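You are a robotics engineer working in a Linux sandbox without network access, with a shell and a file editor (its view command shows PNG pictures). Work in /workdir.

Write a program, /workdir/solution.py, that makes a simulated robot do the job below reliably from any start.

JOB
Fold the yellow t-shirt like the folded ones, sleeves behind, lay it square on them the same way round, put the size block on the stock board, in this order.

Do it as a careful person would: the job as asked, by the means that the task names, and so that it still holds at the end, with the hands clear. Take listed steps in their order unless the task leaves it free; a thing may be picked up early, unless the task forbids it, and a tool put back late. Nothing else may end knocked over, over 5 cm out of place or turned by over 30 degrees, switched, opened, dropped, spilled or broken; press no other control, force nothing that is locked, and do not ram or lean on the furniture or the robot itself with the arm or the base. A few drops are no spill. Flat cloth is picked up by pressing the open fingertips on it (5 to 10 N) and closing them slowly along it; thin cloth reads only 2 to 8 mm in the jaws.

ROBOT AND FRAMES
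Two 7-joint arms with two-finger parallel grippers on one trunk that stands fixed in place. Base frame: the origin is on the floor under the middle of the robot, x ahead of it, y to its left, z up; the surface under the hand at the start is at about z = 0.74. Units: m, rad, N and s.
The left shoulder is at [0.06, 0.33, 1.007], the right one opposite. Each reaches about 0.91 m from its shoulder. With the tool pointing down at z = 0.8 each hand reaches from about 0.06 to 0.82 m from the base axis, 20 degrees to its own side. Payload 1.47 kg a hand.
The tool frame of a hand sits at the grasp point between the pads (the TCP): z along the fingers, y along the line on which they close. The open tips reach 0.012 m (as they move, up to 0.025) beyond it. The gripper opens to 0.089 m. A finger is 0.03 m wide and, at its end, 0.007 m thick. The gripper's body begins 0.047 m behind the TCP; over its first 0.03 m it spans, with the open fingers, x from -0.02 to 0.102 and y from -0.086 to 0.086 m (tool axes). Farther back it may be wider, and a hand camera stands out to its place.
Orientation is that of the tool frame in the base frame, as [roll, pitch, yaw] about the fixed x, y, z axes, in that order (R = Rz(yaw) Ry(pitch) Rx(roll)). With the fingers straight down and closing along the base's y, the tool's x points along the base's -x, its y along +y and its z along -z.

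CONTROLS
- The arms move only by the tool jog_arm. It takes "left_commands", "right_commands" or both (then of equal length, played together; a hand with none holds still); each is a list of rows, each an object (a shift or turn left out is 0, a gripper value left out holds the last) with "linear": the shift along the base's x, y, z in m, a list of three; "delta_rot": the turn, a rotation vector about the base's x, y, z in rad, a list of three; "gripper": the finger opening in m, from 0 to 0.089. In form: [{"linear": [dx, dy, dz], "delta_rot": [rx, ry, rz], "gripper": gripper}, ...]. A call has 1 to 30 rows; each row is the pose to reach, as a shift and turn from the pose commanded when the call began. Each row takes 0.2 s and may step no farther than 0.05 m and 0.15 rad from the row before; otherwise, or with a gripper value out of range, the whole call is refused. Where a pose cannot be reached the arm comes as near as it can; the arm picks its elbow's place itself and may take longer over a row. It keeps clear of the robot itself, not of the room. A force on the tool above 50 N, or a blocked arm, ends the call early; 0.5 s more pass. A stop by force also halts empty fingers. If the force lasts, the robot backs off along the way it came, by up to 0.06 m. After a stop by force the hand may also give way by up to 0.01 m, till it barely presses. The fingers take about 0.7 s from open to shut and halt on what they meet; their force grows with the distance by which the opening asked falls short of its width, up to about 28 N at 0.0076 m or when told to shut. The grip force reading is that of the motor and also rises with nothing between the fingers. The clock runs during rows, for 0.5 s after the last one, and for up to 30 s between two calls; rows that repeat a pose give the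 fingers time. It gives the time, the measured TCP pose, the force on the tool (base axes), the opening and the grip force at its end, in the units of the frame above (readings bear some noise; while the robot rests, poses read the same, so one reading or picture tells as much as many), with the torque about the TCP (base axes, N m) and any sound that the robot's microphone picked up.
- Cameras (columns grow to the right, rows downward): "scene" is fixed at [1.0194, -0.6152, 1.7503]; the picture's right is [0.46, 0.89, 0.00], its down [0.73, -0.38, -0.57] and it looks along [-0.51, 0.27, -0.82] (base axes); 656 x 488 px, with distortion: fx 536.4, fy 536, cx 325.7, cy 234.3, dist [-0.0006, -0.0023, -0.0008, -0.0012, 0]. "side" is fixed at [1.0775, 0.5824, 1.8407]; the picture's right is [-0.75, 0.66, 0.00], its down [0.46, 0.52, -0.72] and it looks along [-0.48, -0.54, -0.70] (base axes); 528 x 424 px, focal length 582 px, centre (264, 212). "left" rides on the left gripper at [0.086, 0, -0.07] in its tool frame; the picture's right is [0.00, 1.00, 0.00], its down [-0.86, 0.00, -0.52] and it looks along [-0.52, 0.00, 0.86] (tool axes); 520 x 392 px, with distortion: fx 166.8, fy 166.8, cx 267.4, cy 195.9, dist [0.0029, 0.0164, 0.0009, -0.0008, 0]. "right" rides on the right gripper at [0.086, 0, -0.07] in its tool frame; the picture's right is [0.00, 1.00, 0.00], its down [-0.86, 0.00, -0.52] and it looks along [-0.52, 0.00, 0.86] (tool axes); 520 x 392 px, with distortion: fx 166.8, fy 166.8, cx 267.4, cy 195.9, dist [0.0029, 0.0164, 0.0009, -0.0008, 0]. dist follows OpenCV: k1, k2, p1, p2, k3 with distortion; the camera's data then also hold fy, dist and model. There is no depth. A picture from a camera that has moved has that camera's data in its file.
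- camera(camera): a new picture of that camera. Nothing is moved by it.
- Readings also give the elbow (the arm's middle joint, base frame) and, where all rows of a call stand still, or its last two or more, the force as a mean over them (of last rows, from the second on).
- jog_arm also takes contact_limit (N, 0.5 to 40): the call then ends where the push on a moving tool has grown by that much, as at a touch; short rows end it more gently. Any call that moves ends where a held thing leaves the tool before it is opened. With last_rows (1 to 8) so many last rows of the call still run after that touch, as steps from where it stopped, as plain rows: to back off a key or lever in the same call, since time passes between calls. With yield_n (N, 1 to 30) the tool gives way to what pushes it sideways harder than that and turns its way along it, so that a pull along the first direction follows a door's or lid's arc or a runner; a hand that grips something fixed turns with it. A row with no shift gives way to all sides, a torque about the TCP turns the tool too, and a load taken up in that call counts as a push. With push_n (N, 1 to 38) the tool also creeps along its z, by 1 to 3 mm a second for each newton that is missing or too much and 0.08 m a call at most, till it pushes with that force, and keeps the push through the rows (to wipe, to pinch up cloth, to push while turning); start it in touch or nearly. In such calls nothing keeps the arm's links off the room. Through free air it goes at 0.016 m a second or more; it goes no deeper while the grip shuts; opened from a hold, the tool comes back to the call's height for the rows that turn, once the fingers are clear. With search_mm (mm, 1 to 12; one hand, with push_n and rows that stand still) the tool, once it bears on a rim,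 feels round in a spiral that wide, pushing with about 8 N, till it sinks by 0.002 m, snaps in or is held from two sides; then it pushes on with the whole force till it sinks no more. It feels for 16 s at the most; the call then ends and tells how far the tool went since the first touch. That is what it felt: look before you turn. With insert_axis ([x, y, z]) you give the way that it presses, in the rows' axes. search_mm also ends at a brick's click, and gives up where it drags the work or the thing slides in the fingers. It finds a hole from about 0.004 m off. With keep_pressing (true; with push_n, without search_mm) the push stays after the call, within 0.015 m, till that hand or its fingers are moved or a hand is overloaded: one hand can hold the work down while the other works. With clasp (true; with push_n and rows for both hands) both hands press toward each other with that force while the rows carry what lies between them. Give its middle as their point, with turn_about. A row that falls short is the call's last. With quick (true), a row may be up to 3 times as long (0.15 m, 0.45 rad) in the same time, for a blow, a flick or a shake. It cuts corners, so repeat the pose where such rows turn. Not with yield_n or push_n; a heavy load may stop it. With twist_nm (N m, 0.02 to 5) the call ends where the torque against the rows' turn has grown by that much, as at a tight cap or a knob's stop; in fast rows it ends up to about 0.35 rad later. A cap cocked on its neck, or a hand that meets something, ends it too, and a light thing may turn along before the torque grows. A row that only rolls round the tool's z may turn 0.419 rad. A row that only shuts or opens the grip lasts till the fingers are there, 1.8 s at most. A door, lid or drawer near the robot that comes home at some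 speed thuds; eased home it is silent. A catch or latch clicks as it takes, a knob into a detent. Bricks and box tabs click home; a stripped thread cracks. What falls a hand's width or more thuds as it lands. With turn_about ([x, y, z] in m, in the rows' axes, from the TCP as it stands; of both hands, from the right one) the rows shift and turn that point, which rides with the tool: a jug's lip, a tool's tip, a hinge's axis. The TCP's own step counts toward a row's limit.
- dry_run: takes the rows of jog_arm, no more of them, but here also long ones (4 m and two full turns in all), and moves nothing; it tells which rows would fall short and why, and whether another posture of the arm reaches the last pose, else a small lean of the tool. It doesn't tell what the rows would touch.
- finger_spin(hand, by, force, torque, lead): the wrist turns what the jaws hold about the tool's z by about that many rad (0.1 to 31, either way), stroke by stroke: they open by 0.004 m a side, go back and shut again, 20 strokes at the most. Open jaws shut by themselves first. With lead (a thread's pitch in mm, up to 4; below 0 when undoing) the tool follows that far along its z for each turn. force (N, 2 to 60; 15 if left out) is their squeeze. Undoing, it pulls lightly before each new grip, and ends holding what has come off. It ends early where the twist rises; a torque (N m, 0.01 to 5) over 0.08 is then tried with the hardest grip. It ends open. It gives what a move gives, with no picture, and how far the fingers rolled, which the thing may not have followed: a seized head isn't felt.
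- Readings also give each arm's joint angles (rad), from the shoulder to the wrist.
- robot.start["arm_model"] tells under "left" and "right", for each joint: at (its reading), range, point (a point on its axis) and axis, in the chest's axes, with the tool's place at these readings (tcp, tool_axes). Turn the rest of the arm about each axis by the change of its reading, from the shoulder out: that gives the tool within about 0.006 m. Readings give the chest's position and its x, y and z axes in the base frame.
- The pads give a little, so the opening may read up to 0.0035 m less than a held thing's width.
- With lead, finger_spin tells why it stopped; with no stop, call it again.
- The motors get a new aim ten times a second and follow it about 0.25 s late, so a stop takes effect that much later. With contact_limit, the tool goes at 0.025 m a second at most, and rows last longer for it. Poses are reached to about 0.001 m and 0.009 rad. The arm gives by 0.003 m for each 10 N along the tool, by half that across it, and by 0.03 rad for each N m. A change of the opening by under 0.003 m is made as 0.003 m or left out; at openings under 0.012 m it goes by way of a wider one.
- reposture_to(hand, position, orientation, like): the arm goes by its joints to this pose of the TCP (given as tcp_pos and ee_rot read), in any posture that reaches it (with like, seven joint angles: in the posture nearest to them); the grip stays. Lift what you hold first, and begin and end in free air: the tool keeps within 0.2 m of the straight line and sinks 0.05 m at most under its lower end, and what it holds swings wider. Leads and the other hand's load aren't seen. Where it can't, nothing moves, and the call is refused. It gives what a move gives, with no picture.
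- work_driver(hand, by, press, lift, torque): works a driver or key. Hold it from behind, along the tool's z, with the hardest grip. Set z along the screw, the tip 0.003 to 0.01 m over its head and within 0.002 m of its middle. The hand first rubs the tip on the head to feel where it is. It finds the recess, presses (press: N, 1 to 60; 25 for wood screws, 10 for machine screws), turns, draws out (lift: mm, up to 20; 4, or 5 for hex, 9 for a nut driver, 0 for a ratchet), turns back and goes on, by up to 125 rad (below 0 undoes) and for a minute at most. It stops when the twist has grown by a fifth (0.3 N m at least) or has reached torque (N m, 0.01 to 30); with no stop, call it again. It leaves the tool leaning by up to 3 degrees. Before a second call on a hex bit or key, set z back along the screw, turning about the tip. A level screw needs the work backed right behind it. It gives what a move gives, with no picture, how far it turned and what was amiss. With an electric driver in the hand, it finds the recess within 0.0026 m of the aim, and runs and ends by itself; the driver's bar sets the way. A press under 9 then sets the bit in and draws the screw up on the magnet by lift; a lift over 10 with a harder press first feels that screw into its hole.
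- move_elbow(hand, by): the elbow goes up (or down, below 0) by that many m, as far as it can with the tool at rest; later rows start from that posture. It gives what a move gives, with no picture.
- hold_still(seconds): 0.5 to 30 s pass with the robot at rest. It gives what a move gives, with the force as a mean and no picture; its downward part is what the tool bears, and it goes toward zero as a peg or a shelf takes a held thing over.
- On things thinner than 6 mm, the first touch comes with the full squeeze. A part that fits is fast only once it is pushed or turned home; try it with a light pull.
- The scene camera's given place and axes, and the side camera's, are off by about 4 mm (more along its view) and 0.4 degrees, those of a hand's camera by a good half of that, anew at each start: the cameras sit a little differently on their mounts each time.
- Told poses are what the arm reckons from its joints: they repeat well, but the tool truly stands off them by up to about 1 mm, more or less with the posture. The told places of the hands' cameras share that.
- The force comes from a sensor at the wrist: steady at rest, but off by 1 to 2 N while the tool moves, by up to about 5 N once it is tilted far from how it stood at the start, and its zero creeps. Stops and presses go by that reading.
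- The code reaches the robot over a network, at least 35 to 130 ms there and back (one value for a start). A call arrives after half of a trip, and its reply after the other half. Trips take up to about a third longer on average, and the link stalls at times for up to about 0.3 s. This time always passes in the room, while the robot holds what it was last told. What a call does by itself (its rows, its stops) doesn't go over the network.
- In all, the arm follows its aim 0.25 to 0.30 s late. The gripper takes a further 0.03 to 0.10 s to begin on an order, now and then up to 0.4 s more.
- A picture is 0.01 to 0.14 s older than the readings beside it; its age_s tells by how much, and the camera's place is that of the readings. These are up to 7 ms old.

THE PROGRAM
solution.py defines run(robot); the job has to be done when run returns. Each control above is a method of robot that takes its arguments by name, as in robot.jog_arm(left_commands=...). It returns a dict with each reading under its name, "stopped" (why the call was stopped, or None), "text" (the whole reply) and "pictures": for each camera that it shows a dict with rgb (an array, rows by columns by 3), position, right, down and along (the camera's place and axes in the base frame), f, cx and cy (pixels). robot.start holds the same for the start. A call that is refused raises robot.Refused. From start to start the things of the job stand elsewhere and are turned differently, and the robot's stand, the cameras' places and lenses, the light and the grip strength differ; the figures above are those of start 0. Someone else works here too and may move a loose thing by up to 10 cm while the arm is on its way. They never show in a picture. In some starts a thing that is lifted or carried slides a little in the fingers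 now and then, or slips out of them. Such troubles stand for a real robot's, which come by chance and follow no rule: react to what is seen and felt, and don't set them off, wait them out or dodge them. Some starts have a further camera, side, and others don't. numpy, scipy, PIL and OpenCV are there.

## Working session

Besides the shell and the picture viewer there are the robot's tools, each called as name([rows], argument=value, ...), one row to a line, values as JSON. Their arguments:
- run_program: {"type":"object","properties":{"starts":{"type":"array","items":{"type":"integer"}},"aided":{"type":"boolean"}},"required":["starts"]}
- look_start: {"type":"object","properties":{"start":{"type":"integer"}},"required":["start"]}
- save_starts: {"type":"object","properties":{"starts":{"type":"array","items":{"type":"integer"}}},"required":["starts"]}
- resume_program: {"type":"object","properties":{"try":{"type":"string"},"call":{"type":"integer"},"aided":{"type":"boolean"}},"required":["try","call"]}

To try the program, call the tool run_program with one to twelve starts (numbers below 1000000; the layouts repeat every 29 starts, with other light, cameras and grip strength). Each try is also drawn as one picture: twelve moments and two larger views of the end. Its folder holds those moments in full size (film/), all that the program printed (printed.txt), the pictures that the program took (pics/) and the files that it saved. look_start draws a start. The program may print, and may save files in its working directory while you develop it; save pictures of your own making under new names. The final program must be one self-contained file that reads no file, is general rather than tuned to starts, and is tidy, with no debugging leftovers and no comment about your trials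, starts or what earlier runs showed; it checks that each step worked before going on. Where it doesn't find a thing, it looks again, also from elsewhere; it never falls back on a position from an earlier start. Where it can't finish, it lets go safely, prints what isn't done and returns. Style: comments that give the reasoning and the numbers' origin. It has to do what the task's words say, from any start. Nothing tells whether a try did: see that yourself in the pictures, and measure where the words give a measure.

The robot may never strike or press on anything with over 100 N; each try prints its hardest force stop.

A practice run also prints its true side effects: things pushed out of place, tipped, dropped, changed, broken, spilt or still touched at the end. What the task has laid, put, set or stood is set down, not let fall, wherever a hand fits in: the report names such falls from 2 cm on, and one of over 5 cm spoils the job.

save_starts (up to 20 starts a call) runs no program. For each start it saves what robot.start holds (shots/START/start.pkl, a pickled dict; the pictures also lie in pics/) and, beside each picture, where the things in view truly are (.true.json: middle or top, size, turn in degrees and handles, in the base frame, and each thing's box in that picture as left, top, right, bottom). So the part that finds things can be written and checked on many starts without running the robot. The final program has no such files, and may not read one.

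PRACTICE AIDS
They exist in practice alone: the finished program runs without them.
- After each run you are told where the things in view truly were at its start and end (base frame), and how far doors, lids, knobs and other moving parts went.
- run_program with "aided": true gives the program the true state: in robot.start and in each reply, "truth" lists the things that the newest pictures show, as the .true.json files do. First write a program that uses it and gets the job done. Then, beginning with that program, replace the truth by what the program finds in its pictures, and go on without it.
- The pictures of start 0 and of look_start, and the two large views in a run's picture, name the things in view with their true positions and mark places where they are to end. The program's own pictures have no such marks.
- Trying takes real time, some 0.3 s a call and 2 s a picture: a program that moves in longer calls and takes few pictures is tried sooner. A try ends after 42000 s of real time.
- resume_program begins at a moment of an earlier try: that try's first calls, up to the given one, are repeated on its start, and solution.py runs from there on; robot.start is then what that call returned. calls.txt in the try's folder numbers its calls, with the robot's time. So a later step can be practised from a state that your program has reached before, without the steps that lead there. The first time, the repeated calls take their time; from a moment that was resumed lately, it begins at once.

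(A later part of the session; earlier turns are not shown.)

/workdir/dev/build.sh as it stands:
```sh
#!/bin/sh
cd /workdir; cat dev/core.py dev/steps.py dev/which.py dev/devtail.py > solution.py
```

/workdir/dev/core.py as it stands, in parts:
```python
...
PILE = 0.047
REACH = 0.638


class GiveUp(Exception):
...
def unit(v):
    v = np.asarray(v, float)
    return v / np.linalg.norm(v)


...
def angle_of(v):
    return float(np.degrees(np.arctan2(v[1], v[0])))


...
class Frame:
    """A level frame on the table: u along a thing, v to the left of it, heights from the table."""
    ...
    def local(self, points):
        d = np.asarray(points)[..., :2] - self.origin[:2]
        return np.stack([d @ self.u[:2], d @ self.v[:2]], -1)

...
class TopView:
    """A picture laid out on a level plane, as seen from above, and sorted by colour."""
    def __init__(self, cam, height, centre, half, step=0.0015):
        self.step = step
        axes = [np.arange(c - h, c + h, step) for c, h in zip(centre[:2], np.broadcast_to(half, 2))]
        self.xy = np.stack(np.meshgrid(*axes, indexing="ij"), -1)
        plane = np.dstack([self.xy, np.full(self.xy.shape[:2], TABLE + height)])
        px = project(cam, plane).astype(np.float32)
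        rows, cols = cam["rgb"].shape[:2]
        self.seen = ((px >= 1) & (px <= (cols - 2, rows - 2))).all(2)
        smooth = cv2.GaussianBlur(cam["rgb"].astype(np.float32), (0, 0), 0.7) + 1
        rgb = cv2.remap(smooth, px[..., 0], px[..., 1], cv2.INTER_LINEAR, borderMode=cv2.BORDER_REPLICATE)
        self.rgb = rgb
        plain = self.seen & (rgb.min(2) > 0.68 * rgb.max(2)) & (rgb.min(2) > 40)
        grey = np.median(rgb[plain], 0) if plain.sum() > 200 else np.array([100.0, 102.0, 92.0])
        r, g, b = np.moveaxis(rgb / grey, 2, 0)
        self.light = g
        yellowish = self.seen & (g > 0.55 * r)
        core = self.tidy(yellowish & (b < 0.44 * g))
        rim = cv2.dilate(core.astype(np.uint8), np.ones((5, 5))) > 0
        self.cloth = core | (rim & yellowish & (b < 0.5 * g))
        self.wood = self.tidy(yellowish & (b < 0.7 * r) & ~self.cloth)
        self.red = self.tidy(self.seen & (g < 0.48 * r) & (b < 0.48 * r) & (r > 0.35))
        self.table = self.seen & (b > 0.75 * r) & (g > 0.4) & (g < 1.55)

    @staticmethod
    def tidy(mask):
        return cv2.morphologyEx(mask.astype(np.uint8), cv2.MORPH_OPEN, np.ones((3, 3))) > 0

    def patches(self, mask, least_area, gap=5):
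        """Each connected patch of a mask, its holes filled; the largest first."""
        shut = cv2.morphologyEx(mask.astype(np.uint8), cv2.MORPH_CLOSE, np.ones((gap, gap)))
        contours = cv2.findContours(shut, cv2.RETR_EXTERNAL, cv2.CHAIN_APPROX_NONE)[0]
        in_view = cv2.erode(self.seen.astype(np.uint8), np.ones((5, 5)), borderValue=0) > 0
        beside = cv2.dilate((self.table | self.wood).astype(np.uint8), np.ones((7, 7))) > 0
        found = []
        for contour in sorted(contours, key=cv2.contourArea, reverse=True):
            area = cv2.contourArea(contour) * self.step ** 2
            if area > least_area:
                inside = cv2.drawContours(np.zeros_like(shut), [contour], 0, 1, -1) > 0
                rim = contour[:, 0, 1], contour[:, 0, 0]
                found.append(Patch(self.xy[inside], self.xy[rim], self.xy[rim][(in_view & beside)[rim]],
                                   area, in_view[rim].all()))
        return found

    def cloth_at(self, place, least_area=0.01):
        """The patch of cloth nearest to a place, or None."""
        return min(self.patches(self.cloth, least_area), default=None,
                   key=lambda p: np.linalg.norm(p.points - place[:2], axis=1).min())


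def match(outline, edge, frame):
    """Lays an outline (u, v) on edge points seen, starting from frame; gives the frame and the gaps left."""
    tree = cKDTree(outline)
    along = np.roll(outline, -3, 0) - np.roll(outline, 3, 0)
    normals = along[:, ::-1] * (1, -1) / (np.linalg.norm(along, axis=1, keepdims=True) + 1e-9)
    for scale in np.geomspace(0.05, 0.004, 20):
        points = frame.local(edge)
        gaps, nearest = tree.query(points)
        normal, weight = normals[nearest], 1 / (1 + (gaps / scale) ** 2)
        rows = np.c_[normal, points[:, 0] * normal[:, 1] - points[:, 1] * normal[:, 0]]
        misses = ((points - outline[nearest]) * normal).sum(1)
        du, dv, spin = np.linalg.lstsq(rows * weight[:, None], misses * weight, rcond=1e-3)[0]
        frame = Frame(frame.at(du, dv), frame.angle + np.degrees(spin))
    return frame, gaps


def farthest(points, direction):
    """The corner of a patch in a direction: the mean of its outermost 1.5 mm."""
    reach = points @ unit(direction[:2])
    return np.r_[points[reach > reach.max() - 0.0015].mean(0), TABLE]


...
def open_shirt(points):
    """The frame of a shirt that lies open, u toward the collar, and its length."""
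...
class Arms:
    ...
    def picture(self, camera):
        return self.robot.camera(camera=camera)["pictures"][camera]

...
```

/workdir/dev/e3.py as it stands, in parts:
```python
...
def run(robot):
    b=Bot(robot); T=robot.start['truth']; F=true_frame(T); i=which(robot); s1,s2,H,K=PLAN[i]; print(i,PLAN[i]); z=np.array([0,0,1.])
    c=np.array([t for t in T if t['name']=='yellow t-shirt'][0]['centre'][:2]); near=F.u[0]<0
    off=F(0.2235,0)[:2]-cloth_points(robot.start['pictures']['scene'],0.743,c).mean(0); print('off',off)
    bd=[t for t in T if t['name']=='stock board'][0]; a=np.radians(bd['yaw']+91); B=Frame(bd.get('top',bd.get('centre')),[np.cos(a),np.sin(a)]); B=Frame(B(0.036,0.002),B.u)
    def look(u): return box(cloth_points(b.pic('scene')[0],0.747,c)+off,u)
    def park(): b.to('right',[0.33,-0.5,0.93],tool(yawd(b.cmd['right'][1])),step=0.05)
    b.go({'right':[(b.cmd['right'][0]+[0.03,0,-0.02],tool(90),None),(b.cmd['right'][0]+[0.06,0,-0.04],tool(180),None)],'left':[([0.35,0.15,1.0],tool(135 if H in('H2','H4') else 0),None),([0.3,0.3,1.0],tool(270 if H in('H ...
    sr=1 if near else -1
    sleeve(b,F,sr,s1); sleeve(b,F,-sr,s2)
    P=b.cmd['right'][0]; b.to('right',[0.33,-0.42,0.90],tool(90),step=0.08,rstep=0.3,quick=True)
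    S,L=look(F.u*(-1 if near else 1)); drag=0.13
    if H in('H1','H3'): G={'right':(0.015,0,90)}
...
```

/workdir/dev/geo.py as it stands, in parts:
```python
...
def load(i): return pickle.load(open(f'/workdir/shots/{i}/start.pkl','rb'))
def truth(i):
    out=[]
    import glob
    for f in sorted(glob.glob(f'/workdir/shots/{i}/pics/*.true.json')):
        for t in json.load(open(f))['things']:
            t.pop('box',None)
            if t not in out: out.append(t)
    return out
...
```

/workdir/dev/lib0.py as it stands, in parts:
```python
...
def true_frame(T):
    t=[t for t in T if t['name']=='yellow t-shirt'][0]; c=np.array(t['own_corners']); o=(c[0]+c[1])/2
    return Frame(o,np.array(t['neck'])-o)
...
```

View /workdir/dev/m2.png

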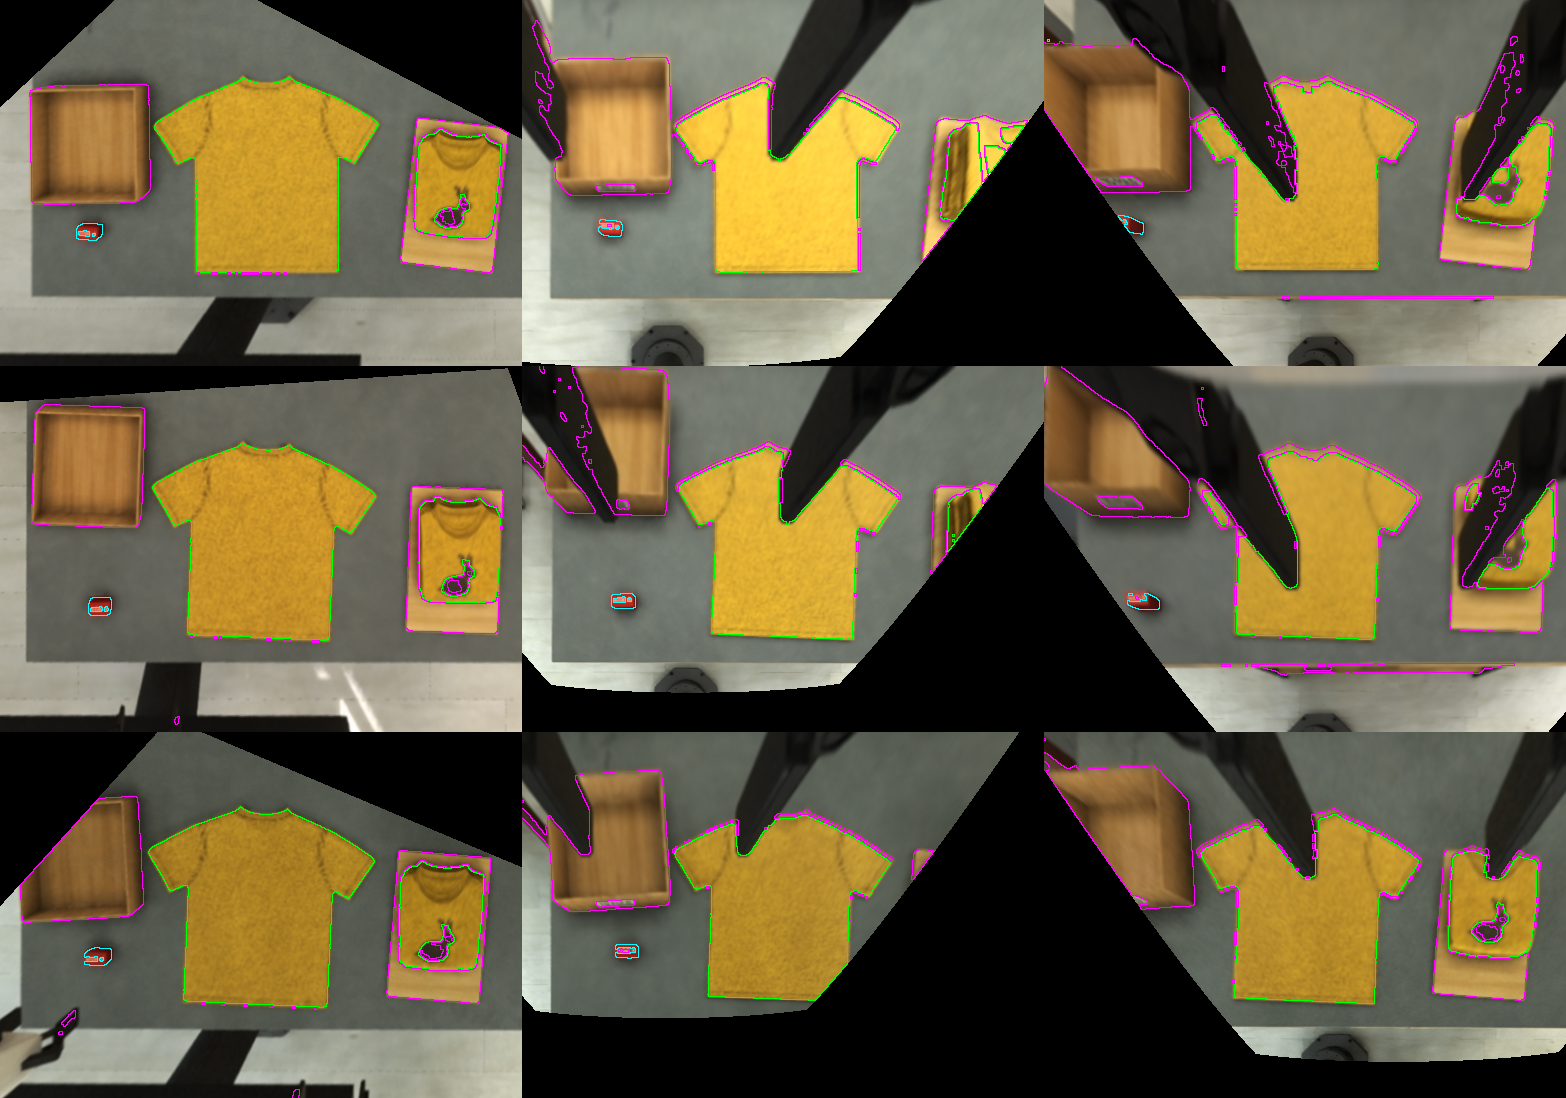

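```bash
cd /workdir; python3 - <<'E'
s=open('dev/core.py').read()
a=s.index("        rim = cv2.dilate(core"); b=s.index("    @staticmethod")
s=s[:a]+'''        self.table = self.seen & (b > 0.75 * r) & (g > 0.4) & (g < 1.55)
        halfway = np.where(self.grown(self.table, 9), 0.57, 0.5)
        self.cloth = core | (self.grown(core, 5) & yellowish & (b < halfway * g))
        self.wood = self.tidy(yellowish & (b < 0.7 * r) & (g > 0.5) & ~self.cloth)
        self.red = self.tidy(self.seen & (g < 0.48 * r) & (b < 0.48 * r) & (r > 0.35))

    @staticmethod
    def grown(mask, size):
        return cv2.dilate(mask.astype(np.uint8), np.ones((size, size))) > 0

'''+s[b:]
s=s.replace("        self.light = g\n","")
s=s.replace("beside = cv2.dilate((self.table | self.wood).astype(np.uint8), np.ones((7, 7))) > 0","beside = self.grown(self.table, 9)")
s=s.replace("def match(outline, edge, frame):","def match(outline, edge, frame, turning=True):")
s=s.replace("rows = np.c_[normal, points[:, 0] * normal[:, 1] - points[:, 1] * normal[:, 0]]","rows = np.c_[normal, turning * (points[:, 0] * normal[:, 1] - points[:, 1] * normal[:, 0])]")
s=s.replace('''    def cloth_at(self''','''    def near_edge(self, before, y):
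        """x of the table's edge: the first long line across the robot's front, short of x = before."""
        xs, cols = self.xy[2:-2, 0, 0], abs(self.xy[0, :, 1] - y) < 0.4
        jump = np.median(np.abs(np.log(self.rgb[4:, cols] / self.rgb[:-4, cols])).sum(2), 1)
        lines = xs[(jump > 0.5) & (xs < before + 0.02) & (jump >= np.roll(jump, 1))]
        return lines.max() if len(lines) else before

    def cloth_at(self''')
s=s.replace("REACH = 0.638\n","REACH = 0.638\nNEAREST = 0.24\n")
open('dev/core.py','w').write(s)
E
cat > dev/t1.py <<'E'
import sys; sys.path.insert(0,'dev')
from geo import load,truth
from core import *
import numpy as np
for i in list(range(29))+list(range(100,120)):
    s=load(i); T=truth(i); t=[t for t in T if t['name']=='yellow t-shirt'][0]
    c=np.array(t['own_corners']); o=(c[0]+c[1])/2; u=unit((np.array(t['neck'])-o)[:2]); F=Frame(o[:2]+u*0.226,angle_of(u))
    v=TopView(s['pictures']['scene'],0.003,(0.62,-0.25),(0.42,0.72),0.002)
    P=v.patches(v.cloth,0.01); sh=P[0]; f,L=open_shirt(sh.points); out=f.local(sh.outline)
    bd=[t for t in T if t['name']=='stock board'][0]; bx=bd.get('top',bd.get('centre'))[0]
    e=v.near_edge(sh.points[:,0].min(),f.origin[1])
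    tips=[farthest(out,np.array([0.15,s]))[:2] for s in(1,-1)]; hem=[farthest(out,np.array([-1,s]))[:2] for s in(1,-1)]
    print(i,f"edge {1000*(e-bx+0.24-(f.origin-F.origin)[0]):.0f} L {L:.3f}",*(np.array(tips+hem)*1000).round().astype(int).tolist(),end=' || ' if i%2 else '\n')
E
python3 dev/t1.py
```

```text
0 edge 9 L 0.452 [111, 261] [119, -256] [-222, 162] [-221, -163]
1 edge 5 L 0.446 [117, 255] [115, -255] [-219, 163] [-220, -162] || 2 edge 4 L 0.443 [112, 254] [112, -254] [-219, 162] [-218, -163]
3 edge 7 L 0.456 [114, 259] [115, -258] [-224, 163] [-223, -163] || 4 edge 2 L 0.445 [115, 253] [114, -253] [-220, 161] [-219, -161]
5 edge 9 L 0.449 [115, 259] [112, -258] [-219, 162] [-221, -162] || 6 edge 10 L 0.449 [113, 256] [114, -256] [-221, 160] [-220, -161]
7 edge 9 L 0.453 [113, 259] [117, -256] [-222, 162] [-220, -160] || 8 edge 17 L 0.446 [115, 255] [111, -253] [-214, 159] [-219, -157]
9 edge 3 L 0.445 [115, 255] [114, -254] [-217, 162] [-218, -163] || 10 edge 11 L 0.454 [111, 260] [117, -255] [-224, 162] [-221, -162]
11 edge 1 L 0.452 [117, 257] [116, -258] [-223, 164] [-223, -163] || 12 edge -3 L 0.447 [117, 257] [114, -256] [-221, 162] [-220, -164]
13 edge -1 L 0.448 [114, 257] [113, -255] [-222, 163] [-220, -165] || 14 edge 13 L 0.447 [111, 258] [114, -255] [-220, 160] [-218, -161]
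15 edge 19 L 0.444 [111, 257] [112, -253] [-217, 159] [-218, -159] || 16 edge 2 L 0.447 [113, 258] [114, -254] [-220, 162] [-220, -163]
17 edge 2 L 0.445 [114, 255] [113, -254] [-217, 163] [-218, -162] || 18 edge 7 L 0.450 [114, 258] [115, -256] [-220, 162] [-221, -161]
19 edge 1 L 0.449 [117, 257] [111, -255] [-218, 164] [-222, -163] || 20 edge 3 L 0.443 [112, 255] [111, -255] [-218, 162] [-217, -162]
21 edge 2 L 0.445 [114, 254] [110, -254] [-218, 162] [-218, -162] || 22 edge 14 L 0.447 [112, 257] [112, -256] [-220, 160] [-219, -159]
23 edge 7 L 0.444 [116, 255] [113, -255] [-218, 163] [-220, -163] || 24 edge 17 L 0.448 [114, 255] [113, -255] [-219, 160] [-219, -158]
25 edge 0 L 0.447 [116, 258] [115, -256] [-219, 163] [-220, -166] || 26 edge 1 L 0.446 [114, 257] [116, -255] [-220, 163] [-219, -164]
27 edge 11 L 0.438 [108, 253] [113, -251] [-216, 161] [-214, -161] || 28 edge 1 L 0.450 [116, 256] [116, -256] [-221, 163] [-222, -164]
100 edge 4 L 0.442 [115, 254] [111, -254] [-217, 162] [-218, -162]
101 edge 12 L 0.445 [114, 257] [112, -255] [-219, 160] [-218, -160] || 102 edge 13 L 0.449 [116, 257] [114, -256] [-221, 161] [-220, -161]
103 edge -1 L 0.448 [113, 259] [117, -256] [-221, 163] [-218, -165] || 104 edge 2 L 0.444 [113, 254] [110, -256] [-219, 161] [-217, -161]
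105 edge 10 L 0.448 [112, 258] [113, -256] [-220, 161] [-220, -160] || 106 edge 0 L 0.450 [115, 257] [112, -255] [-220, 164] [-221, -163]
107 edge -0 L 0.448 [113, 256] [114, -255] [-221, 160] [-218, -162] || 108 edge 2 L 0.446 [114, 256] [113, -255] [-220, 162] [-220, -163]
109 edge 7 L 0.456 [114, 261] [116, -259] [-224, 165] [-224, -164] || 110 edge 8 L 0.442 [113, 255] [117, -254] [-218, 163] [-218, -163]
111 edge 13 L 0.454 [113, 260] [113, -258] [-223, 162] [-222, -162] || 112 edge 4 L 0.440 [116, 255] [114, -253] [-216, 162] [-217, -162]
113 edge -2 L 0.452 [117, 258] [116, -257] [-223, 163] [-222, -164] || 114 edge 4 L 0.446 [116, 254] [110, -258] [-219, 162] [-218, -163]
115 edge -0 L 0.450 [116, 257] [115, -257] [-221, 163] [-221, -164] || 116 edge 16 L 0.445 [124, 247] [114, -257] [-219, 158] [-217, -160]
117 edge 2 L 0.449 [116, 257] [120, -256] [-222, 164] [-220, -164] || 118 edge -2 L 0.450 [112, 258] [111, -260] [-221, 163] [-221, -164]
119 edge 8 L 0.446 [113, 255] [111, -254] [-218, 161] [-218, -160] || 
```

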